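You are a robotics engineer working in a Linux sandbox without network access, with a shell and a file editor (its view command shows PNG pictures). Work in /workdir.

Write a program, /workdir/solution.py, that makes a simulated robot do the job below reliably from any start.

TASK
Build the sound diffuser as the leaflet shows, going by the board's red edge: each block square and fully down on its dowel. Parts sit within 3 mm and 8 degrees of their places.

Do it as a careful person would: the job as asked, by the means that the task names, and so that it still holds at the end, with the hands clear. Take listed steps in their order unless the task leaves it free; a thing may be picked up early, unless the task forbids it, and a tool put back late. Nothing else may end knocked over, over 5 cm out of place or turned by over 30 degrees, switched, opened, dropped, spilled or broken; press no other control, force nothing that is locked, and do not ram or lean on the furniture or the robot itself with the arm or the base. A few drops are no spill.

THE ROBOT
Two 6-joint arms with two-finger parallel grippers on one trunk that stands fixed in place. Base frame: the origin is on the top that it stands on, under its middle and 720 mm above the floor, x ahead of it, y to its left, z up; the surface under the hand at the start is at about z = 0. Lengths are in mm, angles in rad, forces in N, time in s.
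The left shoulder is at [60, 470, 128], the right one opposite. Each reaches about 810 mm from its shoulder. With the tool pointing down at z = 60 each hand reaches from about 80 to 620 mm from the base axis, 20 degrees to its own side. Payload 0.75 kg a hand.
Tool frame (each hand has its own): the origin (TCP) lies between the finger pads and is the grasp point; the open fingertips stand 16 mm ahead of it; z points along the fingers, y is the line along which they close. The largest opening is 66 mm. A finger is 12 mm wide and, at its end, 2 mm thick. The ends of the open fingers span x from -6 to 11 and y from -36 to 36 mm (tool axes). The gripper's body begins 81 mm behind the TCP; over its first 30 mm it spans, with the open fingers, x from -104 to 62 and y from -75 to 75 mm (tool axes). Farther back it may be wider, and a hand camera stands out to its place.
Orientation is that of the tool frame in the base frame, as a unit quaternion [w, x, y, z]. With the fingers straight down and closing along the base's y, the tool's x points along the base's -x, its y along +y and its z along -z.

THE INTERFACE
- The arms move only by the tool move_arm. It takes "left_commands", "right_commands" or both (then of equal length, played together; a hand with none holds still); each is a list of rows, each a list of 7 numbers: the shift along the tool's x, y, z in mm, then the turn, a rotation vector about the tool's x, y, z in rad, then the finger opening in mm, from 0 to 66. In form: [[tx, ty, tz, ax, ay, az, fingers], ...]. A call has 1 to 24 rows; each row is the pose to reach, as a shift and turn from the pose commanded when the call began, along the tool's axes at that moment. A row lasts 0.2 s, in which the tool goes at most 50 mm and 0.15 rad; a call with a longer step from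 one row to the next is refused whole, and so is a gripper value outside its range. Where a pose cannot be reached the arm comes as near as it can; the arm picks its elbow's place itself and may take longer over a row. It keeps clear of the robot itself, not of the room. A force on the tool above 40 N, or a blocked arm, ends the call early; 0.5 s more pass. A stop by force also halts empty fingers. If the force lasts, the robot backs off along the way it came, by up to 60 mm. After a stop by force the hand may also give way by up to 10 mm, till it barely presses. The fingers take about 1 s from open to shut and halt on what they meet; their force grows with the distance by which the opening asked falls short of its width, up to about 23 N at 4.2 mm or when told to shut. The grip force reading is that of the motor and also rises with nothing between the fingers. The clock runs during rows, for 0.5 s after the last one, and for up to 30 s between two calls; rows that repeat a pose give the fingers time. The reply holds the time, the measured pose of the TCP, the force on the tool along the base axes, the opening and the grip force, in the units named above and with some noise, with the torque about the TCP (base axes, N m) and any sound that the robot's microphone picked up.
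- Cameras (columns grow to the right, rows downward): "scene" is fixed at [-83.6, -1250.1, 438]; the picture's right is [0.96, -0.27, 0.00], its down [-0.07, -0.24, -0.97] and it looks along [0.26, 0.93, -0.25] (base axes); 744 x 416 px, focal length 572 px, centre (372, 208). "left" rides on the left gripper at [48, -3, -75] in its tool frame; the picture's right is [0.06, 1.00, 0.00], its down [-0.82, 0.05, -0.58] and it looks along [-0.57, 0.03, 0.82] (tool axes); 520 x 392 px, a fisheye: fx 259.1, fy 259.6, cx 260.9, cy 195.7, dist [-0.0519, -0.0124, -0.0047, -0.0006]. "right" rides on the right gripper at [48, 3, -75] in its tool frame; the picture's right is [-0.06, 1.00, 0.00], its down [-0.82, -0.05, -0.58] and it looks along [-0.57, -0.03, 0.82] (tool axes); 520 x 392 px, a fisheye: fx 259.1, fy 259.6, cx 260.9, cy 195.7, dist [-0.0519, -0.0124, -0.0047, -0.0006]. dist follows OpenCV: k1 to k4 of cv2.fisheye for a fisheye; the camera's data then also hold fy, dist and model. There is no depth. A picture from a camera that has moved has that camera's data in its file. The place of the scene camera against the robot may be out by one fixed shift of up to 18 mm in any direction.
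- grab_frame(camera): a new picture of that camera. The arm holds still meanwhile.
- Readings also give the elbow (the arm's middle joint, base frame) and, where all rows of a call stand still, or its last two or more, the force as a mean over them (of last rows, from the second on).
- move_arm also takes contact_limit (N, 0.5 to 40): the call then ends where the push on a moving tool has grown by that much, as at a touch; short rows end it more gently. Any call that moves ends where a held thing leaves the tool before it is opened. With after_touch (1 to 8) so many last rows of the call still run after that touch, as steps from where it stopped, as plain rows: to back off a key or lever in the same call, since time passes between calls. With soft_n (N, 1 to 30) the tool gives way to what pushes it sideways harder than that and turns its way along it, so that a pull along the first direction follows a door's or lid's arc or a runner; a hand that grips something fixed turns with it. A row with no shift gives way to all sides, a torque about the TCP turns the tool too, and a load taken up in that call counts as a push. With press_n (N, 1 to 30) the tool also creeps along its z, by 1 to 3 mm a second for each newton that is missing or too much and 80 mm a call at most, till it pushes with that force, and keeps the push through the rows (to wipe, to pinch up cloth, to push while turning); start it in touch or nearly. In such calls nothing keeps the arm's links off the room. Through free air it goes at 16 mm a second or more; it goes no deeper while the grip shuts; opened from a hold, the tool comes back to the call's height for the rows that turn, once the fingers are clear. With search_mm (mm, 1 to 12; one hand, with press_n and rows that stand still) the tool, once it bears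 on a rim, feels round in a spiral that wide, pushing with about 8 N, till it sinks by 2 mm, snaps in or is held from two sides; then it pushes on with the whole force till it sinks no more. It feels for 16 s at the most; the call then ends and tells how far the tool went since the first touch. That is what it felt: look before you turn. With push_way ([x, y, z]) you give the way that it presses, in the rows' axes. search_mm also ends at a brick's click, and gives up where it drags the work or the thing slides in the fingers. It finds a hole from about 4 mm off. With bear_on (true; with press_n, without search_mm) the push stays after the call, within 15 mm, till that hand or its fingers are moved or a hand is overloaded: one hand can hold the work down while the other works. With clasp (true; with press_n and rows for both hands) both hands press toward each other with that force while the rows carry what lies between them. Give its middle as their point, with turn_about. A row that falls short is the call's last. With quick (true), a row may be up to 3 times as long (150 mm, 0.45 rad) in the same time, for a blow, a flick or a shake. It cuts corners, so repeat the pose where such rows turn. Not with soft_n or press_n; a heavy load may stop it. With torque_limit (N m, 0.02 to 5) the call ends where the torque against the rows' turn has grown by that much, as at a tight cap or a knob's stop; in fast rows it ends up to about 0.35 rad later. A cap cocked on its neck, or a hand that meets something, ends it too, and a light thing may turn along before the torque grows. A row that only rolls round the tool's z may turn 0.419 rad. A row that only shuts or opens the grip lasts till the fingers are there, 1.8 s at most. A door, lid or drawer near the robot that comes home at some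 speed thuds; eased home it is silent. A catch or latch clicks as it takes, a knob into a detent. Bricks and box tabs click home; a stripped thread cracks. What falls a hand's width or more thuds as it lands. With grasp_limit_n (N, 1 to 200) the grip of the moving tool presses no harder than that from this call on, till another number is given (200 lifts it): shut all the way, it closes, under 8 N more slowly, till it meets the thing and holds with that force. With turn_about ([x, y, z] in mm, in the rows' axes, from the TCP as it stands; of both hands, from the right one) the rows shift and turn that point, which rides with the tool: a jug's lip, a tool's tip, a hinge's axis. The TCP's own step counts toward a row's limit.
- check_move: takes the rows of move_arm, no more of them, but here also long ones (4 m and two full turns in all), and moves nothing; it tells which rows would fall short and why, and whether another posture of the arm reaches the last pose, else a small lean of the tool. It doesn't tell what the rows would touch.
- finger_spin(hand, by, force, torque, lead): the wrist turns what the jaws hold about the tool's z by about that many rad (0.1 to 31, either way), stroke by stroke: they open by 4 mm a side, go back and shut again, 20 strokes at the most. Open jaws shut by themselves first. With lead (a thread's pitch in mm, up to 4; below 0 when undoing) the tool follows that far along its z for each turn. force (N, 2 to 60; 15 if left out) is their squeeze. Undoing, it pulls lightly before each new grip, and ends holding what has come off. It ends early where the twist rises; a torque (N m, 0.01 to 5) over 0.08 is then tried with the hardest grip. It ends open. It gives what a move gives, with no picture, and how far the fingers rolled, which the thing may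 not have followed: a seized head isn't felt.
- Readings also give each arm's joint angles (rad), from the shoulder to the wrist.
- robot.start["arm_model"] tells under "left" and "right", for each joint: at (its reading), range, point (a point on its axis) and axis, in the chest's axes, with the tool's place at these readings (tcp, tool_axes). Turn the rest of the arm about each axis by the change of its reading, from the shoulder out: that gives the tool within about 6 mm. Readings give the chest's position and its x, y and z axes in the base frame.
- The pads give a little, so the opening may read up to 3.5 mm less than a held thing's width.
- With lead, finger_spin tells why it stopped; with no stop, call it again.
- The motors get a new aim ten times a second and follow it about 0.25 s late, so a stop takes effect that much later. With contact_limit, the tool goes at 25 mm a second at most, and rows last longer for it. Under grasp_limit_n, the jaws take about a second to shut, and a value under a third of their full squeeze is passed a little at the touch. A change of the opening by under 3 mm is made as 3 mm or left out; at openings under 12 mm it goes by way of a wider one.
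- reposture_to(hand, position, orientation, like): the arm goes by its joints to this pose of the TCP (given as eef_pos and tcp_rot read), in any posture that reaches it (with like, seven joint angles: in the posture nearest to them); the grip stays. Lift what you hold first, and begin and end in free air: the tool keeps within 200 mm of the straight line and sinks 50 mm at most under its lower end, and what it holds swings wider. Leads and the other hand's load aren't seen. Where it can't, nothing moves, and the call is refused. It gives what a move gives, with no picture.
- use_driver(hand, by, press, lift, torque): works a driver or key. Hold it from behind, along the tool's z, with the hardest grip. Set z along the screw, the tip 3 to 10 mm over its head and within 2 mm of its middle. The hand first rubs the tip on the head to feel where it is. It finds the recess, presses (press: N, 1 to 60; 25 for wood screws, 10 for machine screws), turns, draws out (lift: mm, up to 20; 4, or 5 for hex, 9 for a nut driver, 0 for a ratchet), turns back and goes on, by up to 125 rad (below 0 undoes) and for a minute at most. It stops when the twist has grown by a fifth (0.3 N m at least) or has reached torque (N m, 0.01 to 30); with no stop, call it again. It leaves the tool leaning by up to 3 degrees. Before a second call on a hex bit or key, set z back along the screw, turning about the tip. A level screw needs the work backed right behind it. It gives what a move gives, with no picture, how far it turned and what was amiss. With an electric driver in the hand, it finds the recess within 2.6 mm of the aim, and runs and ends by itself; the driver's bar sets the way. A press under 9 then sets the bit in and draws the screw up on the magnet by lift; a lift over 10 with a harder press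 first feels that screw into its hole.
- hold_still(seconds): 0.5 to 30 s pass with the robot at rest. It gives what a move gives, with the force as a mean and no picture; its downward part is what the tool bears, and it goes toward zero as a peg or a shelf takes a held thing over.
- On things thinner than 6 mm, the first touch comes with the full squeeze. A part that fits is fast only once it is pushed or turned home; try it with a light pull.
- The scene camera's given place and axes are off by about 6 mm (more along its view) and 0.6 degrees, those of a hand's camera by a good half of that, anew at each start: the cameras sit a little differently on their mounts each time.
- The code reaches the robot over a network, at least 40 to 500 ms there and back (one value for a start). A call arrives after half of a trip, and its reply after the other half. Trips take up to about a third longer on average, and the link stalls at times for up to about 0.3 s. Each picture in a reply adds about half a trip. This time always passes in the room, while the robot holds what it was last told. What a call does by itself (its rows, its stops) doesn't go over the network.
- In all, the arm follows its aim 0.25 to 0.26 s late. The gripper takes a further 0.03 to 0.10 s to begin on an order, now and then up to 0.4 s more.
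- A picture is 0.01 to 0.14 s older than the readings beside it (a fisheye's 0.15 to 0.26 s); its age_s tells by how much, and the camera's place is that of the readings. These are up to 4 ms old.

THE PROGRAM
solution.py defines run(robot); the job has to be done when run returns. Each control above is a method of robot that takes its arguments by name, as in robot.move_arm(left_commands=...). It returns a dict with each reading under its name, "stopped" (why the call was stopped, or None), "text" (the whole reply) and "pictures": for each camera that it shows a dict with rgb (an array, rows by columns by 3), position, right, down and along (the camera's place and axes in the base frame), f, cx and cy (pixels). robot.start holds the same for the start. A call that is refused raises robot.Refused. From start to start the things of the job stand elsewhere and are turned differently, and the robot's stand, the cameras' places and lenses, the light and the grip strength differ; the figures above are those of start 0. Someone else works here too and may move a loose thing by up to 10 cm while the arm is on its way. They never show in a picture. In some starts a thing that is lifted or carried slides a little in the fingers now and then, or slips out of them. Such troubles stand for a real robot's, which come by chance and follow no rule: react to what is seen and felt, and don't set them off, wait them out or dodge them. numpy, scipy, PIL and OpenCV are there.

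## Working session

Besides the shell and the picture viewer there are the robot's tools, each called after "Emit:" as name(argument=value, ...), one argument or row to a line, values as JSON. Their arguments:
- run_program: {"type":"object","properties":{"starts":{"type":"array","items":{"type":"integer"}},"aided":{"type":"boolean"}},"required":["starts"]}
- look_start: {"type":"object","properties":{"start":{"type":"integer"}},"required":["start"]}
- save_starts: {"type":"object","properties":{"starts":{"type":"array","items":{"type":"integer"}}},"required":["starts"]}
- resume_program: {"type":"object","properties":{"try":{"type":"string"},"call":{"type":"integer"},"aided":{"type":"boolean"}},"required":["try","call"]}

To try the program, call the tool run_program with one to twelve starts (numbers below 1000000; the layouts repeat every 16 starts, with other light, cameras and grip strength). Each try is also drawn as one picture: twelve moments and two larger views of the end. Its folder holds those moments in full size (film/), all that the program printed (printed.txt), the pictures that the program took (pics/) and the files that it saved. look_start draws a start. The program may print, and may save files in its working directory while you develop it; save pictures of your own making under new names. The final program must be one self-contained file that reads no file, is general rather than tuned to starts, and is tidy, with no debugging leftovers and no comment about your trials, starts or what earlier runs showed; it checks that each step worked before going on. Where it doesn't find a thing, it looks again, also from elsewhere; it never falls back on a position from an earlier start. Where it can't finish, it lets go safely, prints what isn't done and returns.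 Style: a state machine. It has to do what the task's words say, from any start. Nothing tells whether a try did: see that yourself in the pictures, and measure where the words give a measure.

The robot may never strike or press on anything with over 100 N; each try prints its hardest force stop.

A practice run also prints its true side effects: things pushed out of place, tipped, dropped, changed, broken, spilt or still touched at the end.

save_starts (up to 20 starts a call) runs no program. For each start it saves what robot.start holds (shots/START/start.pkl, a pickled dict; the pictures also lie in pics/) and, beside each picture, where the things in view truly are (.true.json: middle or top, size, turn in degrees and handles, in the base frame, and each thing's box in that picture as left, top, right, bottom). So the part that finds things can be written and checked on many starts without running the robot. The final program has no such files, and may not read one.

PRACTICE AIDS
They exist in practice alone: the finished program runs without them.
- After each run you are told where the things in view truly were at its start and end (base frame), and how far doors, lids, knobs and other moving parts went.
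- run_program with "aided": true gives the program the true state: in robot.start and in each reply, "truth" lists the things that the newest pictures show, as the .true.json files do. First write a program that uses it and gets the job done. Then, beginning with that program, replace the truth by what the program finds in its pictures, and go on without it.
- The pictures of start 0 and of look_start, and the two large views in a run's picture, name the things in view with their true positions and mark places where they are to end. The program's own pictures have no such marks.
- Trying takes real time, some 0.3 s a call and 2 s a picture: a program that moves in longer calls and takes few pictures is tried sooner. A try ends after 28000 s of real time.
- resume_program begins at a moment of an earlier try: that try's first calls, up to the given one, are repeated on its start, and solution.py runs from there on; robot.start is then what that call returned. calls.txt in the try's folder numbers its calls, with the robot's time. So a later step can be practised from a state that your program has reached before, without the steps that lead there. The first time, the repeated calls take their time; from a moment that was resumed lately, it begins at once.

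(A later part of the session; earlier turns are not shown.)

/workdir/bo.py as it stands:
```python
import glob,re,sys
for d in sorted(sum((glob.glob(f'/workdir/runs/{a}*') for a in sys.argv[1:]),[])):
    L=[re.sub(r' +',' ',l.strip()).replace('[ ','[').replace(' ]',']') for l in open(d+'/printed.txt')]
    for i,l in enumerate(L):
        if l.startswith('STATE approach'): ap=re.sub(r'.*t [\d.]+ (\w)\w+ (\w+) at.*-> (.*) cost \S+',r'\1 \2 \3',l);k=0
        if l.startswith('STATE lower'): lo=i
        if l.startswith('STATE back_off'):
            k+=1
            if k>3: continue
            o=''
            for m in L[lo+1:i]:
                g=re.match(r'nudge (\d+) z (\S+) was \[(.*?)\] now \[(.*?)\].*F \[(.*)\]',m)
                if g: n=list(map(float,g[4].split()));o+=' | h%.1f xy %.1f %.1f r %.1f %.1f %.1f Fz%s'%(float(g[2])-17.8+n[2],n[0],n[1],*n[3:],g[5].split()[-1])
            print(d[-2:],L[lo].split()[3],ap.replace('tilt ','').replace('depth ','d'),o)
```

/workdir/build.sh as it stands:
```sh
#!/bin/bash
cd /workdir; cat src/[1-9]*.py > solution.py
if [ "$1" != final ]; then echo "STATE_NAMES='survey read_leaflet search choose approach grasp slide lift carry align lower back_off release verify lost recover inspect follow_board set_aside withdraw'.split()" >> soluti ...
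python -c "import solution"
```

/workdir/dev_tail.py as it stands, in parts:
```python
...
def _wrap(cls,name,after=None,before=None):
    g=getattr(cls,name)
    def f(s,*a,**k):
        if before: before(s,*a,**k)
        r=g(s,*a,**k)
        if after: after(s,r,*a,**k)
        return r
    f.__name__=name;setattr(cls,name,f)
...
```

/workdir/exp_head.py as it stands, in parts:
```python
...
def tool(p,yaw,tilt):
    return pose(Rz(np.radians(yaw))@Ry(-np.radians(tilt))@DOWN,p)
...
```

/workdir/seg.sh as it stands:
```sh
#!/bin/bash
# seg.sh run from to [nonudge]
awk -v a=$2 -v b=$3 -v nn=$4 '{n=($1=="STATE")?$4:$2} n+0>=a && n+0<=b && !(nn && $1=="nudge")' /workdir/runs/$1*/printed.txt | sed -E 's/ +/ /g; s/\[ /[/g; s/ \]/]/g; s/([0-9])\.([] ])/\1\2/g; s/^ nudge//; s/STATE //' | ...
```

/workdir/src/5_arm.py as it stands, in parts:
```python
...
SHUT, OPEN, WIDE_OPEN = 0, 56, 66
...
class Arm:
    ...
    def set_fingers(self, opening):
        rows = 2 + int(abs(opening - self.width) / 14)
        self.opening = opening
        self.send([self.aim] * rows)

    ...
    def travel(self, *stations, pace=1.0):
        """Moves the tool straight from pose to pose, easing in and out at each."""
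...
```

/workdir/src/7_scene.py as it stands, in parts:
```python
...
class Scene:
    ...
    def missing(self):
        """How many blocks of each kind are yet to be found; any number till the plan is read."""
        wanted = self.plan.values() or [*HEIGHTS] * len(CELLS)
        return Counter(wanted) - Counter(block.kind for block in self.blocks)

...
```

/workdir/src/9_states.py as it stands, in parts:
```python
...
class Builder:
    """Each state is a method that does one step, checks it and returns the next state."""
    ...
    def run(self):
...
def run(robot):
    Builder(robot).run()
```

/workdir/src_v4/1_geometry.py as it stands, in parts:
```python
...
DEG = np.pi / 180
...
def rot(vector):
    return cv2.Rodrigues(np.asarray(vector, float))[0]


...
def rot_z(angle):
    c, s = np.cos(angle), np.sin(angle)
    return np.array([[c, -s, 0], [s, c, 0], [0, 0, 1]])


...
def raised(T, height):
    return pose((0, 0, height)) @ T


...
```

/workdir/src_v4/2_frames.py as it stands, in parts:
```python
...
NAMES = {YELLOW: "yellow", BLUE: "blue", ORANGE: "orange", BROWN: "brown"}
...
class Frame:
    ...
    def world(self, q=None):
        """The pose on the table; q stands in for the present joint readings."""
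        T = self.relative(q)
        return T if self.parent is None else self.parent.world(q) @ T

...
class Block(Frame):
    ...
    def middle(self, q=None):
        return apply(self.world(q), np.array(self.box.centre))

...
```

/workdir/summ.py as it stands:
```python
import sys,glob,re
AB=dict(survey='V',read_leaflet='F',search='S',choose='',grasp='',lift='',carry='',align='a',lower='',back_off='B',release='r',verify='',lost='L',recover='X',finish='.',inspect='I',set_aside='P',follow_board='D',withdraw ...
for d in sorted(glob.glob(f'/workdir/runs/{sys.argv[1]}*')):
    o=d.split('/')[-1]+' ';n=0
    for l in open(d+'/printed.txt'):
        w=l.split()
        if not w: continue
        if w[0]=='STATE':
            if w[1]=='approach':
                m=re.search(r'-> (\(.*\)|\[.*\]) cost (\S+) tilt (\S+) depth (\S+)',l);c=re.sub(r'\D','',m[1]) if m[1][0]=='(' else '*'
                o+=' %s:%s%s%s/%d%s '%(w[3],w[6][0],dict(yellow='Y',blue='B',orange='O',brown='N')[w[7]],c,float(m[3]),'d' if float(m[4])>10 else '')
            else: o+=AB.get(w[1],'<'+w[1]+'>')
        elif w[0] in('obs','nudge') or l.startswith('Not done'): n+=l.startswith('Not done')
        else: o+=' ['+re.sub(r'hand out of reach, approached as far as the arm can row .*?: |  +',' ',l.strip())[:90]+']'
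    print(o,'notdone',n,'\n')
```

Emit:
run_program(
  starts=[51,52,53,54,55,57,58,59,60,61,62,63],
)

```text
start 51: the program ran to its end; ended at 1014 s after 625 calls; force stops 0; side effects: none; picture: runs/026_start51/film.png
truly, at the start (base frame, mm): diffuser block middle [103.0, 185.0, 15.0], turned 120.0 degrees; diffuser block middle [141.0, -238.0, 15.0], turned -135.0 degrees; diffuser block middle [219.0, -308.0, 15.0], turned -79.0 degrees; diffuser block middle [154.0, 255.0, 15.0], turned -39.0 degrees; diffuser block middle [339.0, -173.0, 28.0], turned -104.0 degrees; diffuser block middle [259.0, 180.0, 28.0], turned -177.0 degrees; diffuser block middle [138.0, 112.0, 28.0], turned 63.0 degrees; diffuser block middle [133.0, -77.0, 28.0], turned 136.0 degrees; diffuser block middle [354.0, -390.0, 28.0], turned -146.0 degrees; diffuser block middle [319.0, 168.0, 40.0], turned -167.0 degrees; diffuser block middle [324.0, 301.0, 40.0], turned -67.0 degrees; diffuser block middle [512.0, 339.0, 40.0], turned -113.0 degrees; diffuser block middle [324.0, -264.0, 40.0], turned -108.0 degrees; diffuser block middle [419.0, 194.0, 40.0], turned -112.0 degrees; diffuser block middle [400.0, -306.0, 53.0], turned -126.0 degrees; diffuser block middle [550.0, -214.0, 53.0], turned -58.0 degrees
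truly, at the end (base frame, mm): diffuser block middle [328.0, 80.0, 33.0], turned 90.0 degrees; diffuser block middle [328.0, -40.0, 33.0], turned -89.0 degrees; diffuser block middle [368.0, -80.0, 33.0], turned 1.0 degrees; diffuser block middle [408.0, 0.0, 33.0], turned -180.0 degrees; diffuser block middle [328.0, 0.0, 46.0], turned 0.0 degrees; diffuser block middle [408.0, 80.0, 46.0], turned 90.0 degrees; diffuser block middle [288.0, 80.0, 46.0], turned -180.0 degrees; diffuser block middle [288.0, -80.0, 46.0], turned 90.0 degrees; diffuser block middle [408.0, -80.0, 46.0], turned -180.0 degrees; diffuser block middle [368.0, 0.0, 58.0], turned 90.0 degrees; diffuser block middle [368.0, 80.0, 58.0], turned 0.0 degrees; diffuser block middle [408.0, -40.0, 58.0], turned 90.0 degrees; diffuser block middle [328.0, -80.0, 58.0], turned 90.0 degrees; diffuser block middle [288.0, 40.0, 58.0], turned 91.0 degrees; diffuser block middle [368.0, -40.0, 71.0], turned 1.0 degrees; diffuser block middle [328.0, 40.0, 71.0], turned 0.0 degrees

start 52: the program ran to its end; ended at 922 s after 594 calls; force stops 0; side effects: none; picture: runs/026_start52/film.png
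truly, at the start (base frame, mm): diffuser block middle [309.0, 440.0, 15.0], turned 10.0 degrees; diffuser block middle [102.0, -50.0, 15.0], turned 165.0 degrees; diffuser block middle [200.0, -194.0, 15.0], turned -92.0 degrees; diffuser block middle [203.0, 321.0, 15.0], turned -99.0 degrees; diffuser block middle [268.0, -174.0, 28.0], turned 17.0 degrees; diffuser block middle [292.0, 270.0, 28.0], turned 173.0 degrees; diffuser block middle [211.0, 161.0, 28.0], turned 67.0 degrees; diffuser block middle [175.0, 19.0, 28.0], turned 98.0 degrees; diffuser block middle [326.0, -320.0, 28.0], turned -65.0 degrees; diffuser block middle [287.0, 206.0, 40.0], turned -85.0 degrees; diffuser block middle [315.0, 365.0, 40.0], turned 116.0 degrees; diffuser block middle [393.0, 436.0, 40.0], turned -62.0 degrees; diffuser block middle [353.0, -205.0, 40.0], turned -59.0 degrees; diffuser block middle [464.0, 242.0, 40.0], turned 113.0 degrees; diffuser block middle [419.0, -296.0, 53.0], turned -9.0 degrees; diffuser block middle [421.0, -209.0, 53.0], turned -71.0 degrees
truly, at the end (base frame, mm): diffuser block middle [328.0, 130.0, 33.0], turned 180.0 degrees; diffuser block middle [408.0, 50.0, 33.0], turned -180.0 degrees; diffuser block middle [368.0, -30.0, 33.0], turned 0.0 degrees; diffuser block middle [328.0, 10.0, 33.0], turned 180.0 degrees; diffuser block middle [288.0, -30.0, 46.0], turned -90.0 degrees; diffuser block middle [328.0, 50.0, 46.0], turned -180.0 degrees; diffuser block middle [288.0, 130.0, 46.0], turned 90.0 degrees; diffuser block middle [408.0, 130.0, 46.0], turned -179.0 degrees; diffuser block middle [408.0, -30.0, 46.0], turned -90.0 degrees; diffuser block middle [288.0, 90.0, 58.0], turned -89.0 degrees; diffuser block middle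 [368.0, 130.0, 58.0], turned -180.0 degrees; diffuser block middle [368.0, 50.0, 58.0], turned 91.0 degrees; diffuser block middle [328.0, -30.0, 58.0], turned -89.0 degrees; diffuser block middle [408.0, 10.0, 58.0], turned 179.0 degrees; diffuser block middle [288.0, 50.0, 71.0], turned 0.0 degrees; diffuser block middle [368.0, 10.0, 71.0], turned -90.0 degrees

start 53: the program ran to its end; ended at 834 s after 557 calls; force stops 0; side effects: none; picture: runs/026_start53/film.png
truly, at the start (base frame, mm): diffuser block middle [129.0, 280.0, 15.0], turned 110.0 degrees; diffuser block middle [101.0, -136.0, 15.0], turned -51.0 degrees; diffuser block middle [245.0, -249.0, 15.0], turned 138.0 degrees; diffuser block middle [104.0, 130.0, 15.0], turned 100.0 degrees; diffuser block middle [330.0, -248.0, 28.0], turned -84.0 degrees; diffuser block middle [338.0, 207.0, 28.0], turned -134.0 degrees; diffuser block middle [165.0, -40.0, 28.0], turned 135.0 degrees; diffuser block middle [178.0, -123.0, 28.0], turned 156.0 degrees; diffuser block middle [216.0, -445.0, 28.0], turned -31.0 degrees; diffuser block middle [304.0, 109.0, 40.0], turned -73.0 degrees; diffuser block middle [311.0, 327.0, 40.0], turned -9.0 degrees; diffuser block middle [495.0, 297.0, 40.0], turned -76.0 degrees; diffuser block middle [301.0, -339.0, 40.0], turned -122.0 degrees; diffuser block middle [368.0, 113.0, 40.0], turned -91.0 degrees; diffuser block middle [443.0, -361.0, 53.0], turned 1.0 degrees; diffuser block middle [402.0, -307.0, 53.0], turned -90.0 degrees
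truly, at the end (base frame, mm): diffuser block middle [328.0, 30.0, 33.0], turned 90.0 degrees; diffuser block middle [328.0, -90.0, 33.0], turned 1.0 degrees; diffuser block middle [368.0, -130.0, 33.0], turned -179.0 degrees; diffuser block middle [408.0, -50.0, 33.0], turned 0.0 degrees; diffuser block middle [288.0, -130.0, 46.0], turned -180.0 degrees; diffuser block middle [288.0, 30.0, 46.0], turned -90.0 degrees; diffuser block middle [408.0, 30.0, 46.0], turned 90.0 degrees; diffuser block middle [328.0, -50.0, 46.0], turned -180.0 degrees; diffuser block middle [408.0, -130.0, 46.0], turned 1.0 degrees; diffuser block middle [408.0, -90.0, 58.0], turned -90.0 degrees; diffuser block middle [368.0, 30.0, 58.0], turned 0.0 degrees; diffuser block middle [368.0, -50.0, 58.0], turned 91.0 degrees; diffuser block middle [328.0, -130.0, 58.0], turned 1.0 degrees; diffuser block middle [288.0, -10.0, 58.0], turned 180.0 degrees; diffuser block middle [408.0, -10.0, 71.0], turned 1.0 degrees; diffuser block middle [368.0, -90.0, 71.0], turned -89.0 degrees

start 54: the program ran to its end; ended at 1093 s after 591 calls; force stops 0; side effects: none; picture: runs/026_start54/film.png
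truly, at the start (base frame, mm): diffuser block middle [180.0, 299.0, 15.0], turned -9.0 degrees; diffuser block middle [277.0, -100.0, 15.0], turned -178.0 degrees; diffuser block middle [265.0, -160.0, 15.0], turned -94.0 degrees; diffuser block middle [246.0, 279.0, 15.0], turned -114.0 degrees; diffuser block middle [203.0, 53.0, 28.0], turned -80.0 degrees; diffuser block middle [329.0, 354.0, 28.0], turned -93.0 degrees; diffuser block middle [113.0, 200.0, 28.0], turned -71.0 degrees; diffuser block middle [196.0, -95.0, 28.0], turned -61.0 degrees; diffuser block middle [312.0, -277.0, 28.0], turned 89.0 degrees; diffuser block middle [351.0, 263.0, 40.0], turned -99.0 degrees; diffuser block middle [391.0, 436.0, 40.0], turned -85.0 degrees; diffuser block middle [518.0, 419.0, 40.0], turned 103.0 degrees; diffuser block middle [367.0, -181.0, 40.0], turned -162.0 degrees; diffuser block middle [443.0, 260.0, 40.0], turned 26.0 degrees; diffuser block middle [422.0, -299.0, 53.0], turned 23.0 degrees; diffuser block middle [398.0, -116.0, 53.0], turned -108.0 degrees
truly, at the end (base frame, mm): diffuser block middle [328.0, 180.0, 33.0], turned 1.0 degrees; diffuser block middle [368.0, 20.0, 33.0], turned 180.0 degrees; diffuser block middle [328.0, 60.0, 33.0], turned 89.0 degrees; diffuser block middle [408.0, 100.0, 33.0], turned -90.0 degrees; diffuser block middle [408.0, 180.0, 46.0], turned 0.0 degrees; diffuser block middle [328.0, 100.0, 46.0], turned -179.0 degrees; diffuser block middle [288.0, 180.0, 46.0], turned 0.0 degrees; diffuser block middle [408.0, 20.0, 46.0], turned 1.0 degrees; diffuser block middle [288.0, 20.0, 46.0], turned 0.0 degrees; diffuser block middle [368.0, 180.0, 58.0], turned -90.0 degrees; diffuser block middle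 [368.0, 100.0, 58.0], turned -90.0 degrees; diffuser block middle [288.0, 140.0, 58.0], turned 0.0 degrees; diffuser block middle [328.0, 20.0, 58.0], turned 89.0 degrees; diffuser block middle [408.0, 60.0, 58.0], turned -179.0 degrees; diffuser block middle [408.0, 140.0, 71.0], turned 90.0 degrees; diffuser block middle [288.0, 100.0, 71.0], turned 1.0 degrees

start 55: the program ran to its end; ended at 1019 s after 631 calls; force stops 0; side effects: none; picture: runs/026_start55/film.png
truly, at the start (base frame, mm): diffuser block middle [293.0, 342.0, 15.0], turned -174.0 degrees; diffuser block middle [169.0, -176.0, 15.0], turned -72.0 degrees; diffuser block middle [245.0, -226.0, 15.0], turned 66.0 degrees; diffuser block middle [139.0, 281.0, 15.0], turned 149.0 degrees; diffuser block middle [267.0, -102.0, 28.0], turned -1.0 degrees; diffuser block middle [384.0, 331.0, 28.0], turned -80.0 degrees; diffuser block middle [216.0, 180.0, 28.0], turned -84.0 degrees; diffuser block middle [154.0, -36.0, 28.0], turned -36.0 degrees; diffuser block middle [377.0, -352.0, 28.0], turned -137.0 degrees; diffuser block middle [250.0, 249.0, 40.0], turned -119.0 degrees; diffuser block middle [314.0, 402.0, 40.0], turned 170.0 degrees; diffuser block middle [484.0, 391.0, 40.0], turned 171.0 degrees; diffuser block middle [321.0, -194.0, 40.0], turned 104.0 degrees; diffuser block middle [407.0, 217.0, 40.0], turned 61.0 degrees; diffuser block middle [509.0, -214.0, 53.0], turned -116.0 degrees; diffuser block middle [441.0, -242.0, 53.0], turned 68.0 degrees
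truly, at the end (base frame, mm): diffuser block middle [328.0, 130.0, 33.0], turned 180.0 degrees; diffuser block middle [328.0, 10.0, 33.0], turned -90.0 degrees; diffuser block middle [368.0, -30.0, 33.0], turned 90.0 degrees; diffuser block middle [408.0, 50.0, 33.0], turned -180.0 degrees; diffuser block middle [288.0, -30.0, 46.0], turned -90.0 degrees; diffuser block middle [328.0, 50.0, 46.0], turned -180.0 degrees; diffuser block middle [288.0, 130.0, 46.0], turned 0.0 degrees; diffuser block middle [408.0, 130.0, 46.0], turned 1.0 degrees; diffuser block middle [408.0, -30.0, 46.0], turned 91.0 degrees; diffuser block middle [368.0, 50.0, 58.0], turned 91.0 degrees; diffuser block middle [288.0, 90.0, 58.0], turned 90.0 degrees; diffuser block middle [408.0, 10.0, 58.0], turned -179.0 degrees; diffuser block middle [328.0, -30.0, 58.0], turned -89.0 degrees; diffuser block middle [368.0, 130.0, 58.0], turned 91.0 degrees; diffuser block middle [368.0, 10.0, 71.0], turned -90.0 degrees; diffuser block middle [288.0, 50.0, 71.0], turned -179.0 degrees

start 57: the program ran to its end; ended at 1003 s after 644 calls; force stops 0; side effects: none; picture: runs/026_start57/film.png
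truly, at the start (base frame, mm): diffuser block middle [114.0, 280.0, 15.0], turned 55.0 degrees; diffuser block middle [273.0, -320.0, 15.0], turned -55.0 degrees; diffuser block middle [177.0, -265.0, 15.0], turned -133.0 degrees; diffuser block middle [43.0, 118.0, 15.0], turned -158.0 degrees; diffuser block middle [296.0, -166.0, 28.0], turned -63.0 degrees; diffuser block middle [255.0, 243.0, 28.0], turned -178.0 degrees; diffuser block middle [130.0, 105.0, 28.0], turned 76.0 degrees; diffuser block middle [163.0, -74.0, 28.0], turned -95.0 degrees; diffuser block middle [446.0, -377.0, 28.0], turned 150.0 degrees; diffuser block middle [299.0, 171.0, 40.0], turned -112.0 degrees; diffuser block middle [275.0, 382.0, 40.0], turned 178.0 degrees; diffuser block middle [362.0, 359.0, 40.0], turned 104.0 degrees; diffuser block middle [406.0, -241.0, 40.0], turned 35.0 degrees; diffuser block middle [455.0, 186.0, 40.0], turned -68.0 degrees; diffuser block middle [576.0, -360.0, 53.0], turned 19.0 degrees; diffuser block middle [533.0, -289.0, 53.0], turned -100.0 degrees
truly, at the end (base frame, mm): diffuser block middle [408.0, 0.0, 33.0], turned -89.0 degrees; diffuser block middle [328.0, -40.0, 33.0], turned 1.0 degrees; diffuser block middle [368.0, -80.0, 33.0], turned -90.0 degrees; diffuser block middle [328.0, 80.0, 33.0], turned 180.0 degrees; diffuser block middle [288.0, -80.0, 46.0], turned -90.0 degrees; diffuser block middle [408.0, 80.0, 46.0], turned 179.0 degrees; diffuser block middle [288.0, 80.0, 46.0], turned -180.0 degrees; diffuser block middle [328.0, 0.0, 46.0], turned -90.0 degrees; diffuser block middle [408.0, -80.0, 46.0], turned -179.0 degrees; diffuser block middle [368.0, 80.0, 58.0], turned -90.0 degrees; diffuser block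 middle [368.0, 0.0, 58.0], turned 0.0 degrees; diffuser block middle [288.0, 40.0, 58.0], turned 90.0 degrees; diffuser block middle [328.0, -80.0, 58.0], turned -179.0 degrees; diffuser block middle [408.0, -40.0, 58.0], turned 90.0 degrees; diffuser block middle [328.0, 40.0, 71.0], turned 90.0 degrees; diffuser block middle [288.0, 0.0, 71.0], turned 1.0 degrees

start 58: the program ran to its end; ended at 1052 s after 614 calls; force stops 0; side effects: none; picture: runs/026_start58/film.png
truly, at the start (base frame, mm): diffuser block middle [123.0, 259.0, 15.0], turned 100.0 degrees; diffuser block middle [135.0, -193.0, 15.0], turned 98.0 degrees; diffuser block middle [295.0, -277.0, 15.0], turned 43.0 degrees; diffuser block middle [279.0, 254.0, 15.0], turned -119.0 degrees; diffuser block middle [328.0, -177.0, 28.0], turned -127.0 degrees; diffuser block middle [348.0, 244.0, 28.0], turned -80.0 degrees; diffuser block middle [186.0, 83.0, 28.0], turned 33.0 degrees; diffuser block middle [122.0, -87.0, 28.0], turned 104.0 degrees; diffuser block middle [287.0, -424.0, 28.0], turned 87.0 degrees; diffuser block middle [380.0, 180.0, 40.0], turned -100.0 degrees; diffuser block middle [267.0, 355.0, 40.0], turned -107.0 degrees; diffuser block middle [388.0, 327.0, 40.0], turned -8.0 degrees; diffuser block middle [421.0, -212.0, 40.0], turned -64.0 degrees; diffuser block middle [475.0, 161.0, 40.0], turned -90.0 degrees; diffuser block middle [494.0, -343.0, 53.0], turned -117.0 degrees; diffuser block middle [386.0, -294.0, 53.0], turned -84.0 degrees
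truly, at the end (base frame, mm): diffuser block middle [408.0, 1.0, 33.0], turned 0.0 degrees; diffuser block middle [327.0, -39.0, 33.0], turned 90.0 degrees; diffuser block middle [367.0, -79.0, 33.0], turned 0.0 degrees; diffuser block middle [327.0, 81.0, 33.0], turned 180.0 degrees; diffuser block middle [327.0, 1.0, 46.0], turned -88.0 degrees; diffuser block middle [407.0, 81.0, 46.0], turned -90.0 degrees; diffuser block middle [287.0, 81.0, 46.0], turned 90.0 degrees; diffuser block middle [407.0, -79.0, 46.0], turned 1.0 degrees; diffuser block middle [288.0, -79.0, 46.0], turned 90.0 degrees; diffuser block middle [408.0, -39.0, 58.0], turned 180.0 degrees; diffuser block middle [287.0, 41.0, 58.0], turned -180.0 degrees; diffuser block middle [367.0, 81.0, 58.0], turned 0.0 degrees; diffuser block middle [328.0, -79.0, 58.0], turned 90.0 degrees; diffuser block middle [368.0, 1.0, 58.0], turned 180.0 degrees; diffuser block middle [288.0, 1.0, 71.0], turned 0.0 degrees; diffuser block middle [368.0, -39.0, 71.0], turned -179.0 degrees

start 59: the program ran to its end; ended at 885 s after 585 calls; force stops 0; side effects: none; picture: runs/026_start59/film.png
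truly, at the start (base frame, mm): diffuser block middle [182.0, 254.0, 15.0], turned 35.0 degrees; diffuser block middle [191.0, -111.0, 15.0], turned -125.0 degrees; diffuser block middle [167.0, -329.0, 15.0], turned -93.0 degrees; diffuser block middle [211.0, 347.0, 15.0], turned -57.0 degrees; diffuser block middle [188.0, -44.0, 28.0], turned -118.0 degrees; diffuser block middle [352.0, 291.0, 28.0], turned -116.0 degrees; diffuser block middle [156.0, 167.0, 28.0], turned -94.0 degrees; diffuser block middle [95.0, -16.0, 28.0], turned 148.0 degrees; diffuser block middle [354.0, -316.0, 28.0], turned -70.0 degrees; diffuser block middle [331.0, 207.0, 40.0], turned -74.0 degrees; diffuser block middle [354.0, 383.0, 40.0], turned -72.0 degrees; diffuser block middle [531.0, 405.0, 40.0], turned 96.0 degrees; diffuser block middle [387.0, -186.0, 40.0], turned 174.0 degrees; diffuser block middle [413.0, 219.0, 40.0], turned 13.0 degrees; diffuser block middle [438.0, -324.0, 53.0], turned -21.0 degrees; diffuser block middle [493.0, -155.0, 53.0], turned -53.0 degrees
truly, at the end (base frame, mm): diffuser block middle [408.0, 50.0, 33.0], turned 90.0 degrees; diffuser block middle [328.0, 10.0, 33.0], turned -90.0 degrees; diffuser block middle [368.0, -30.0, 33.0], turned 0.0 degrees; diffuser block middle [328.0, 130.0, 33.0], turned -91.0 degrees; diffuser block middle [288.0, -30.0, 46.0], turned 180.0 degrees; diffuser block middle [328.0, 50.0, 46.0], turned -90.0 degrees; diffuser block middle [408.0, 130.0, 46.0], turned 0.0 degrees; diffuser block middle [288.0, 130.0, 46.0], turned 179.0 degrees; diffuser block middle [408.0, -30.0, 46.0], turned -90.0 degrees; diffuser block middle [288.0, 90.0, 58.0], turned -91.0 degrees; diffuser block middle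 [368.0, 50.0, 58.0], turned 89.0 degrees; diffuser block middle [408.0, 10.0, 58.0], turned -180.0 degrees; diffuser block middle [328.0, -30.0, 58.0], turned -90.0 degrees; diffuser block middle [368.0, 130.0, 58.0], turned 0.0 degrees; diffuser block middle [408.0, 90.0, 71.0], turned 89.0 degrees; diffuser block middle [368.0, 10.0, 71.0], turned 0.0 degrees

start 60: the program ran to its end; ended at 980 s after 590 calls; force stops 0; side effects: none; picture: runs/026_start60/film.png
truly, at the start (base frame, mm): diffuser block middle [185.0, 340.0, 15.0], turned -129.0 degrees; diffuser block middle [77.0, -151.0, 15.0], turned -2.0 degrees; diffuser block middle [196.0, -261.0, 15.0], turned 107.0 degrees; diffuser block middle [206.0, 260.0, 15.0], turned 64.0 degrees; diffuser block middle [204.0, -169.0, 28.0], turned -84.0 degrees; diffuser block middle [343.0, 235.0, 28.0], turned 3.0 degrees; diffuser block middle [199.0, 151.0, 28.0], turned 128.0 degrees; diffuser block middle [176.0, 17.0, 28.0], turned 24.0 degrees; diffuser block middle [351.0, -273.0, 28.0], turned -80.0 degrees; diffuser block middle [287.0, 159.0, 40.0], turned -83.0 degrees; diffuser block middle [308.0, 344.0, 40.0], turned -12.0 degrees; diffuser block middle [425.0, 299.0, 40.0], turned -156.0 degrees; diffuser block middle [414.0, -244.0, 40.0], turned -72.0 degrees; diffuser block middle [442.0, 184.0, 40.0], turned 47.0 degrees; diffuser block middle [602.0, -241.0, 53.0], turned -123.0 degrees; diffuser block middle [490.0, -194.0, 53.0], turned -106.0 degrees
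truly, at the end (base frame, mm): diffuser block middle [328.0, 80.0, 33.0], turned 179.0 degrees; diffuser block middle [328.0, -40.0, 33.0], turned 0.0 degrees; diffuser block middle [368.0, -80.0, 33.0], turned -180.0 degrees; diffuser block middle [408.0, 0.0, 33.0], turned 89.0 degrees; diffuser block middle [288.0, -80.0, 46.0], turned 180.0 degrees; diffuser block middle [288.0, 80.0, 46.0], turned -1.0 degrees; diffuser block middle [408.0, 80.0, 46.0], turned 90.0 degrees; diffuser block middle [328.0, 0.0, 46.0], turned 90.0 degrees; diffuser block middle [408.0, -80.0, 46.0], turned -90.0 degrees; diffuser block middle [368.0, 80.0, 58.0], turned 0.0 degrees; diffuser block middle [368.0, 0.0, 58.0], turned 179.0 degrees; diffuser block middle [408.0, -40.0, 58.0], turned 180.0 degrees; diffuser block middle [328.0, -80.0, 58.0], turned -180.0 degrees; diffuser block middle [288.0, 40.0, 58.0], turned 0.0 degrees; diffuser block middle [328.0, 40.0, 71.0], turned -89.0 degrees; diffuser block middle [288.0, 0.0, 71.0], turned -90.0 degrees

start 61: the program ran to its end; ended at 1210 s after 642 calls; force stops 0; side effects: none; picture: runs/026_start61/film.png
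truly, at the start (base frame, mm): diffuser block middle [163.0, 334.0, 15.0], turned -99.0 degrees; diffuser block middle [249.0, -118.0, 15.0], turned 102.0 degrees; diffuser block middle [245.0, -308.0, 15.0], turned -158.0 degrees; diffuser block middle [281.0, 289.0, 15.0], turned -79.0 degrees; diffuser block middle [335.0, -86.0, 28.0], turned -155.0 degrees; diffuser block middle [304.0, 362.0, 28.0], turned -93.0 degrees; diffuser block middle [162.0, 258.0, 28.0], turned -82.0 degrees; diffuser block middle [201.0, 25.0, 28.0], turned -73.0 degrees; diffuser block middle [444.0, -278.0, 28.0], turned -25.0 degrees; diffuser block middle [199.0, 170.0, 40.0], turned -165.0 degrees; diffuser block middle [336.0, 445.0, 40.0], turned -56.0 degrees; diffuser block middle [419.0, 434.0, 40.0], turned -179.0 degrees; diffuser block middle [344.0, -152.0, 40.0], turned -86.0 degrees; diffuser block middle [356.0, 269.0, 40.0], turned 58.0 degrees; diffuser block middle [584.0, -203.0, 53.0], turned 169.0 degrees; diffuser block middle [533.0, -85.0, 53.0], turned 74.0 degrees
truly, at the end (base frame, mm): diffuser block middle [408.0, 100.0, 33.0], turned 90.0 degrees; diffuser block middle [368.0, 20.0, 33.0], turned -180.0 degrees; diffuser block middle [328.0, 60.0, 33.0], turned 90.0 degrees; diffuser block middle [328.0, 180.0, 33.0], turned 0.0 degrees; diffuser block middle [408.0, 20.0, 46.0], turned -90.0 degrees; diffuser block middle [328.0, 100.0, 46.0], turned 180.0 degrees; diffuser block middle [288.0, 180.0, 46.0], turned 0.0 degrees; diffuser block middle [408.0, 180.0, 46.0], turned 0.0 degrees; diffuser block middle [288.0, 20.0, 46.0], turned -90.0 degrees; diffuser block middle [368.0, 180.0, 58.0], turned -90.0 degrees; diffuser block middle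 [408.0, 60.0, 58.0], turned 0.0 degrees; diffuser block middle [368.0, 100.0, 58.0], turned 178.0 degrees; diffuser block middle [328.0, 20.0, 58.0], turned -89.0 degrees; diffuser block middle [288.0, 140.0, 58.0], turned -90.0 degrees; diffuser block middle [288.0, 100.0, 71.0], turned -90.0 degrees; diffuser block middle [328.0, 140.0, 71.0], turned 0.0 degrees

start 62: the program ran to its end; ended at 939 s after 588 calls; force stops 0; side effects: none; picture: runs/026_start62/film.png
truly, at the start (base frame, mm): diffuser block middle [219.0, 324.0, 15.0], turned 139.0 degrees; diffuser block middle [295.0, -286.0, 15.0], turned -60.0 degrees; diffuser block middle [194.0, -310.0, 15.0], turned 175.0 degrees; diffuser block middle [364.0, 179.0, 15.0], turned -122.0 degrees; diffuser block middle [189.0, -62.0, 28.0], turned -138.0 degrees; diffuser block middle [359.0, 274.0, 28.0], turned 8.0 degrees; diffuser block middle [169.0, 157.0, 28.0], turned -177.0 degrees; diffuser block middle [290.0, -176.0, 28.0], turned 47.0 degrees; diffuser block middle [464.0, -237.0, 28.0], turned 8.0 degrees; diffuser block middle [301.0, 164.0, 40.0], turned -99.0 degrees; diffuser block middle [292.0, 343.0, 40.0], turned 84.0 degrees; diffuser block middle [561.0, 259.0, 40.0], turned -31.0 degrees; diffuser block middle [376.0, -278.0, 40.0], turned -75.0 degrees; diffuser block middle [434.0, 213.0, 40.0], turned -89.0 degrees; diffuser block middle [348.0, -409.0, 53.0], turned -79.0 degrees; diffuser block middle [394.0, -218.0, 53.0], turned 95.0 degrees
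truly, at the end (base frame, mm): diffuser block middle [328.0, 80.0, 33.0], turned 1.0 degrees; diffuser block middle [368.0, -80.0, 33.0], turned -179.0 degrees; diffuser block middle [288.0, -80.0, 46.0], turned 180.0 degrees; diffuser block middle [288.0, 80.0, 46.0], turned 90.0 degrees; diffuser block middle [408.0, 80.0, 46.0], turned -180.0 degrees; diffuser block middle [408.0, -80.0, 46.0], turned 0.0 degrees; diffuser block middle [328.0, 0.0, 46.0], turned 1.0 degrees; diffuser block middle [368.0, 80.0, 58.0], turned -90.0 degrees; diffuser block middle [368.0, 0.0, 58.0], turned -90.0 degrees; diffuser block middle [408.0, -40.0, 58.0], turned 0.0 degrees; diffuser block middle [328.0, -80.0, 58.0], turned -179.0 degrees; diffuser block middle [288.0, 40.0, 58.0], turned -180.0 degrees; diffuser block middle [368.0, -40.0, 71.0], turned 179.0 degrees; diffuser block middle [288.0, 0.0, 71.0], turned -179.0 degrees; diffuser block middle [408.0, 40.0, 71.0], turned 0.0 degrees; diffuser block middle [328.0, 40.0, 71.0], turned 0.0 degrees

start 63: the program ran to its end; ended at 888 s after 599 calls; force stops 0; side effects: none; picture: runs/026_start63/film.png
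truly, at the start (base frame, mm): diffuser block middle [207.0, 345.0, 15.0], turned -92.0 degrees; diffuser block middle [185.0, -261.0, 15.0], turned -93.0 degrees; diffuser block middle [249.0, -365.0, 15.0], turned 122.0 degrees; diffuser block middle [119.0, 153.0, 15.0], turned 6.0 degrees; diffuser block middle [316.0, -209.0, 28.0], turned -90.0 degrees; diffuser block middle [312.0, 275.0, 28.0], turned -80.0 degrees; diffuser block middle [187.0, 87.0, 28.0], turned 49.0 degrees; diffuser block middle [161.0, -130.0, 28.0], turned -57.0 degrees; diffuser block middle [399.0, -395.0, 28.0], turned -163.0 degrees; diffuser block middle [304.0, 184.0, 40.0], turned -79.0 degrees; diffuser block middle [358.0, 369.0, 40.0], turned 164.0 degrees; diffuser block middle [581.0, 337.0, 40.0], turned 91.0 degrees; diffuser block middle [435.0, -305.0, 40.0], turned 4.0 degrees; diffuser block middle [454.0, 166.0, 40.0], turned -92.0 degrees; diffuser block middle [569.0, -344.0, 53.0], turned 10.0 degrees; diffuser block middle [503.0, -300.0, 53.0], turned 72.0 degrees
truly, at the end (base frame, mm): diffuser block middle [408.0, 0.0, 33.0], turned 90.0 degrees; diffuser block middle [328.0, -40.0, 33.0], turned -90.0 degrees; diffuser block middle [368.0, -80.0, 33.0], turned -180.0 degrees; diffuser block middle [328.0, 80.0, 33.0], turned 0.0 degrees; diffuser block middle [408.0, -80.0, 46.0], turned 0.0 degrees; diffuser block middle [288.0, 80.0, 46.0], turned -90.0 degrees; diffuser block middle [408.0, 80.0, 46.0], turned 0.0 degrees; diffuser block middle [288.0, -80.0, 46.0], turned -90.0 degrees; diffuser block middle [328.0, 0.0, 46.0], turned -90.0 degrees; diffuser block middle [288.0, 40.0, 58.0], turned -90.0 degrees; diffuser block middle [368.0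, 0.0, 58.0], turned 0.0 degrees; diffuser block middle [408.0, -40.0, 58.0], turned -1.0 degrees; diffuser block middle [328.0, -80.0, 58.0], turned -179.0 degrees; diffuser block middle [368.0, 80.0, 58.0], turned 0.0 degrees; diffuser block middle [368.0, -40.0, 71.0], turned 90.0 degrees; diffuser block middle [328.0, 40.0, 71.0], turned 90.0 degrees
```

```bash
cd /workdir && cat > odd.py <<'E'
"""only the unusual moves of a run"""
import subprocess,sys,re
for l in subprocess.run(['python','summ.py',sys.argv[1]],capture_output=True,text=True).stdout.split('\n'):
    if l.strip(): print(re.sub(r' \d+:[lr][YBON]\d\d/-?\d+d? a+r(?= )','',l))
E
python odd.py 026
```

```text
026_start51 VF 80:rY13/0 S 273:lO20/0d aaaBar 309:rO14/0d aaaBaBar 404:lO*/-12d ar 573:rN11/20 aaaaarIW [END t 1013.6 calls 625 placed 18 cpu 61] [SEAT [0. 0. 0. 1.3]] notdone 0 
026_start52 VF 232:rB34/10d aaBar 532:rN*/0d ar 548:lN31/10d aaaarIW [END t 921.5 calls 594 placed 18 cpu 55] [SEAT [0. 0. 0. 1.6]] notdone 0 
026_start53 VF 355:lO*/0d ar 504:lN11/-12 aaaaarIW [END t 833.9 calls 557 placed 18 cpu 50] [SEAT [0. 0. 0. 1.3]] notdone 0 
026_start54 VF 472:rN*/0d ar 523:rN*/10d ar 541:lN11/0d aaaaarIW [END t 1092.3 calls 591 placed 18 cpu 54] [SEAT [0. 0. 0. 0.9]] notdone 0 
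026_start55 VF 167:lB00/-12d aaBar 379:lO33/-12d aBaBaaBaaar 564:rN*/0d ar 582:lN31/10d aaaarIW [END t 1019.4 calls 631 placed 18 cpu 61] [SEAT [0. 0. 0. 1.4]] notdone 0 
026_start57 VF 121:lY32/-12 S 385:lO*/0d  [!! 396 stopped stopped in row 7 (left hand): the held thing left the tool; the commanded p]XLS 409:lO*/100d ar 426:rO*/-55 ar 546:rN23/10 S 594:rN11/20 aaaaarIW [END t 1003.1 calls 644 placed 18 cpu 79] [SEAT [0. 0. 0. 1.8]] notdone 0 
026_start58 VF 62:lY10/0 aBar 293:lO01/0d aaaBar 391:lO*/0d ar 478:lN31/10d aBaaaar 560:rN11/20 aaaaarIW [END t 1051.9 calls 614 placed 18 cpu 58] [SEAT [0. 0. 0. 1.7]] notdone 0 
026_start59 VF 524:rN*/0d ar 542:lN31/10d aaaarIW [END t 885.4 calls 585 placed 18 cpu 54] [SEAT [0. 0. 0. 1.1]] notdone 0 
026_start60 VF 122:lN*/0d ar 156:rB04/-12d aaBar 383:lO*/0d ar 539:rN11/20 aaaaarIW [END t 980.0 calls 590 placed 18 cpu 58] [SEAT [0. 0. 0. 1.6]] notdone 0 
026_start61 VF 325:lO01/0d aaaBaBar 368:rO14/10d aaaBar 512:rN*/0d ar 567:rN*/20d ar 585:lN11/0d aaaaaBarIW [END t 1210.2 calls 642 placed 18 cpu 55] [SEAT [0. 0. 0. 2.3]] notdone 0 
026_start62 VF 373:lO*/20d ar 538:rN11/20 aaaaarIW [END t 938.6 calls 588 placed 18 cpu 53] [SEAT [0. 0. 0. 1.]] notdone 0 
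026_start63 VF 118:lY32/-12 aBar 187:rB34/0d S 390:lO*/10d ar 552:rN11/20 aaaaarIW [END t 887.9 calls 599 placed 18 cpu 53] [SEAT [0. 0. 0. 1.3]] notdone 0 
```

```bash
cd /workdir && cp -r src src_v5; ./seg.sh 026_start57 385 446 1; python bo.py 026 | cut -c1-200 | tail -24
```

```text
 obs 385 all 0.87 board 0.87 block 0.98/64 seating [0.3 -0.8 0.4 0.2] bd [340.7 3.1 -0.2]
choose call 385 t 613.2 
approach call 385 t 613.2 left orange at [449.2 190 -0] -> [150 0 0] cost 2.4 tilt 0 depth 15
 obs 388 all 0.78 board 0.81 block 0.98/65 at [448.6 189.7 -0] bd [340.9 3.2 -0.2]
 obs 390 all 0.76 board 0.93 block 0.90/87 at [448.8 189.7 -0] bd [340.8 3.3 -0.2]
grasp call 390 t 623.0 
lift call 393 t 628.3 
 obs 395 all 0.82 board 0.88 block 0.88/73 inhand [-1.2 0.4 3.4 0.1 2.3 -0] err [297.7 191.8 24.5 2.4 0.8 21.7] bd [340.9 3.3 -0.2]
carry call 395 t 630.1 
 !! 396 stopped stopped in row 7 (left hand): the held thing left the tool; the commanded pose is now the measured one
recover call 396 t 632.5 
lost call 398 t 634.8 
choose call 400 t 639.0 
search call 400 t 639.0 
choose call 409 t 656.0 
approach call 409 t 656.0 left orange at [417.8 173.6 19] -> [101.7 28.3 19] cost 10.4 tilt 100 depth 50
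 obs 411 all 0.88 board 0.79 block 0.98/88 at [417.6 174 19] bd [340.7 3.2 -0.1]
 obs 413 all 0.90 board 0.84 block 0.96/111 at [417.5 174.2 19] bd [340.7 3.2 -0.1]
grasp call 413 t 663.9 
lift call 416 t 669.0 
 obs 418 all 0.86 board 0.71 block 0.97/101 inhand [-0.5 0.3 -1.9 0.1 0.7 0.1] err [315.4 144.4 29.1 0.2 0.4 -126] bd [340.7 3.2 -0.1]
carry call 418 t 670.8 
align call 420 t 680.2 
 obs 421 all 0.83 board 0.87 block 0.82/101 inhand [-0.5 0.3 -1.7 0.1 0.4 0.1] err [0.2 -1.4 27.9 -0.3 -0.4 -0.1] bd [340.8 3.2 -0.2]
lower call 422 t 681.8 
release call 424 t 684.1 
choose call 426 t 687.5 
approach call 426 t 687.5 right orange at [101.1 28.7 19] -> [110 -120 0] cost 5.4 tilt -55 depth 9
 obs 429 all 0.90 board 0.87 block 0.93/88 at [100.4 28.7 19] bd [340.9 3.2 -0.2]
 obs 431 all 0.79 board 0.73 block 0.84/103 at [100.2 28.5 19] bd [340.9 3.2 -0.2]
grasp call 431 t 700.6 
lift call 434 t 705.9 
 obs 436 all 0.77 board 0.70 block 0.82/73 inhand [-0.6 0.2 -1.5 -0 -0.6 0.2] err [-9.7 147.6 49.6 34.6 85.5 -36.2] bd [340.9 3.2 -0.2]
carry call 436 t 707.6 
align call 438 t 717.4 
 obs 439 all 0.76 board 0.74 block 0.88/71 inhand [-2.7 0.1 -0.2 0 2.2 0.3] err [2.7 -2.2 25.3 -0.1 -3 0.1] bd [341.2 3.3 -0.1]
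lower call 441 t 720.2 
release call 443 t 722.7 
choose call 445 t 726.1 
approach call 445 t 726.1 right orange at [109.4 -119.7 0] -> (3, 3) cost 1.5 tilt 10 depth 15
51 298 l orange (2, 0) 0 d15  | h15.0 xy 1.8 -2.0 r -0.3 -0.4 -0.3 Fz8. | h14.9 xy 1.9 -2.2 r -0.6 -0.6 -0.2 Fz12.
51 332 r orange (1, 4) 0 d15  | h12.0 xy -0.1 0.4 r -0.6 0.0 0.6 Fz3. | h11.8 xy -0.1 0.3 r -0.7 0.0 0.8 Fz5.
51 338 r orange (1, 4) 0 d15  | h14.3 xy 1.9 2.0 r 0.9 -0.7 0.4 Fz8. | h14.3 xy 1.9 2.0 r 1.3 -0.9 0.3 Fz9.
52 252 r blue (3, 4) 10 d15  | h12.0 xy 1.1 0.0 r -0.4 0.3 0.0 Fz8. | h11.8 xy 1.0 -0.1 r -0.4 0.3 -0.1 Fz10.
55 185 l blue (0, 0) -12 d15  | h14.4 xy 1.3 -2.4 r -0.5 0.2 -0.4 Fz14. | h14.4 xy 1.2 -2.4 r -0.8 -0.1 -0.3 Fz17.
55 399 l orange (3, 3) -12 d15  | h80.2 xy 0.1 -0.5 r 0.6 0.1 -0.3 Fz0. | h80.2 xy 0.5 -0.7 r 0.6 -0.1 -0.3 Fz1.
55 412 l orange (3, 3) -12 d15  | h81.3 xy 2.4 -3.2 r -0.7 -0.3 0.2 Fz-2. | h76.3 xy 2.8 -2.6 r -0.3 -0.0 0.3 Fz-4. | h82.8 xy 0.6 -0.5 r -0.1 0.1 0.3 Fz5. | h81.9 xy 1.9 -2.0 r -0.3 -0.2 0.3 Fz-2.
55 431 l orange (3, 3) -12 d15  | h51.2 xy 0.1 -0.3 r 0.4 0.7 0.8 Fz2. | h45.3 xy 0.4 -0.3 r 0.3 0.7 0.9 Fz2. | h41.3 xy 0.8 -0.9 r 0.3 0.6 1.0 Fz2. | h40.6 xy 1.1 -0.9 r 0.3 0.7 1.0 Fz2.
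58 78 l yellow (1, 0) 0 d6  | h15.1 xy 2.0 -2.4 r -0.5 -0.4 -0.5 Fz13. | h15.1 xy 2.1 -2.6 r -1.1 -0.8 -0.5 Fz14.
58 318 l orange (0, 1) 0 d15  | h15.3 xy 2.2 -2.5 r -0.6 -0.0 -0.6 Fz12. | h15.3 xy 2.2 -2.6 r -1.1 -0.3 -0.6 Fz12.
58 494 l brown (3, 1) 10 d15  | h78.6 xy 1.2 -1.3 r -0.1 0.1 -1.0 Fz2. | h78.6 xy 1.2 -1.2 r -0.1 0.1 -1.0 Fz2.
60 174 r blue (0, 4) -12 d15  | h13.7 xy 1.6 1.9 r 0.6 0.0 -0.2 Fz10. | h13.7 xy 1.6 1.8 r 1.0 -0.2 -0.2 Fz13.
61 347 l orange (0, 1) 0 d15  | h15.1 xy 1.3 -2.0 r -0.4 -0.3 -0.7 Fz14. | h15.1 xy 1.6 -2.8 r -0.8 -0.5 -0.7 Fz16.
61 355 l orange (0, 1) 0 d15  | h15.2 xy 2.1 -2.5 r -1.3 -1.0 0.1 Fz14. | h15.1 xy 2.3 -3.1 r -2.0 -1.3 0.1 Fz16.
61 392 r orange (1, 4) 10 d15  | h12.0 xy 0.4 0.3 r 0.7 -0.2 0.1 Fz7. | h11.9 xy 0.3 0.3 r 0.7 -0.2 0.1 Fz2.
61 618 l brown (1, 1) 0 d15  | h15.1 xy 3.4 -2.4 r -0.5 -0.4 -0.1 Fz13. | h15.1 xy 3.6 -2.5 r -0.8 -0.7 -0.1 Fz14.
63 132 l yellow (3, 2) -12 d6  | h12.2 xy -0.3 -0.5 r 0.1 -0.5 0.0 Fz7. | h11.7 xy -0.3 -0.4 r 0.0 -0.5 -0.1 Fz12.
```

View /workdir/runs/026_start57/film.png

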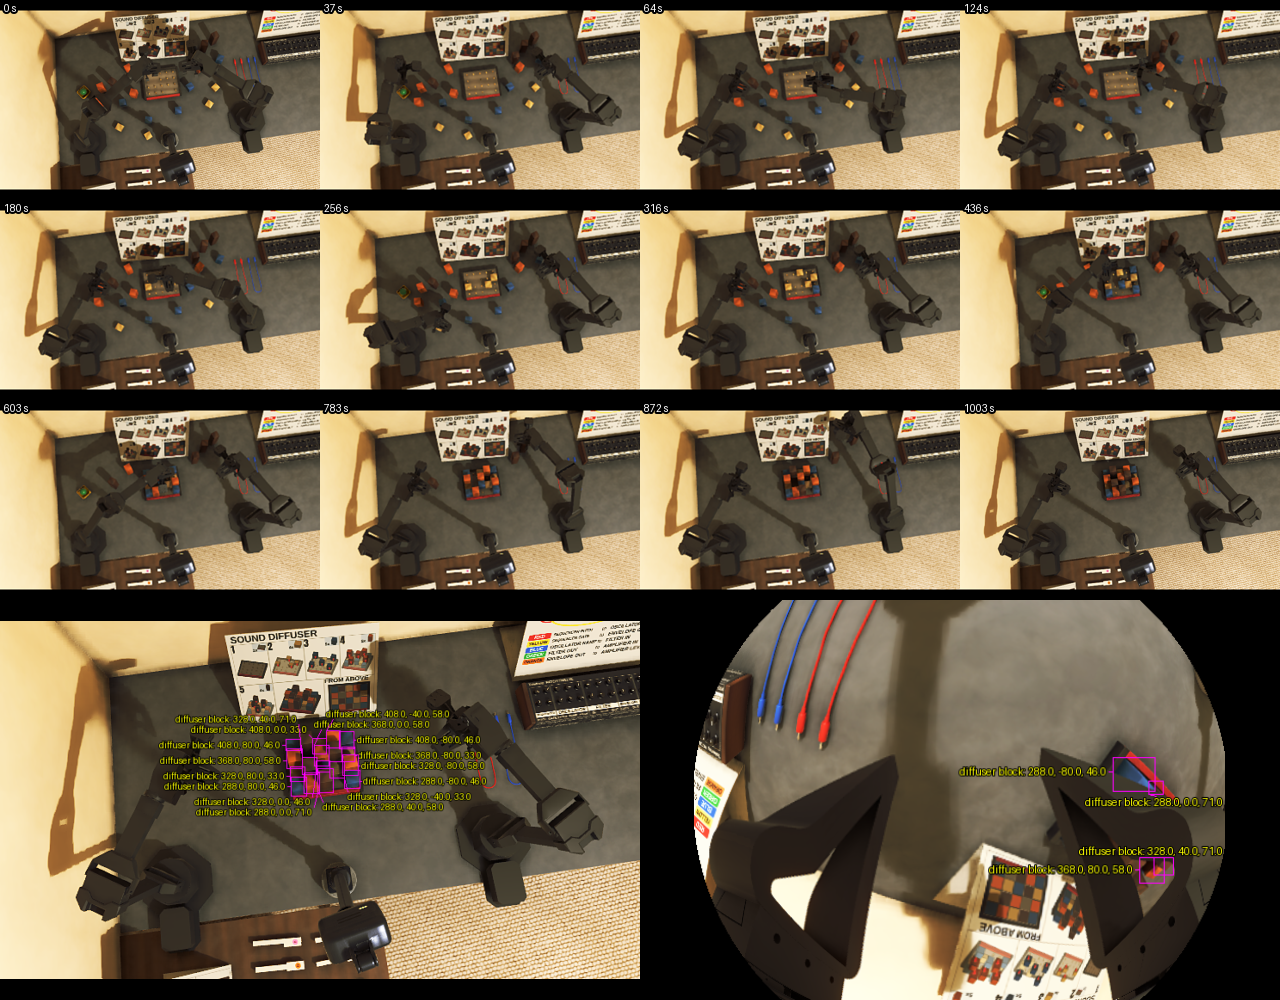

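```bash
cd /workdir && cat > dev_drop2.py <<'E'
# forced drops near the pick place
_rng=np.random.default_rng();_n=[0,0];_carry=Builder.carry
def carry(s):
    _n[0]+=bool(s.move.cell)
    if s.move.cell and _n[0]%4==3:
        T=raised(s.arm.tool.world(),45);T[:3,:3]=rot(rot_z(_rng.uniform(0,7))[:,0]*_rng.uniform(8,16)*DEG)@T[:3,:3]
        s.arm.travel(T);print('DROP',s.block.world()[:3,3].round())
        s.arm.set_fingers(52);s.arm.travel(raised(s.arm.tool.world(),30));s.arm.set_fingers(SHUT)
        return s.lost
    return _carry(s)
Builder.carry=carry
def _rd(s,r,views,kind):
    b=s.blocks[-1];print('RD',len(views),NAMES[kind],'none' if s.missing()[kind] else '%s z%s'%(b.middle().round(),b.world()[:3,2]))
_wrap(Scene,'rediscover',after=_rd)
_wrap(Scene,'turn_over',after=lambda s,r,b: print('FLIP'))
E
./build.sh dev_drop2.py
```

```text
(no output)
```

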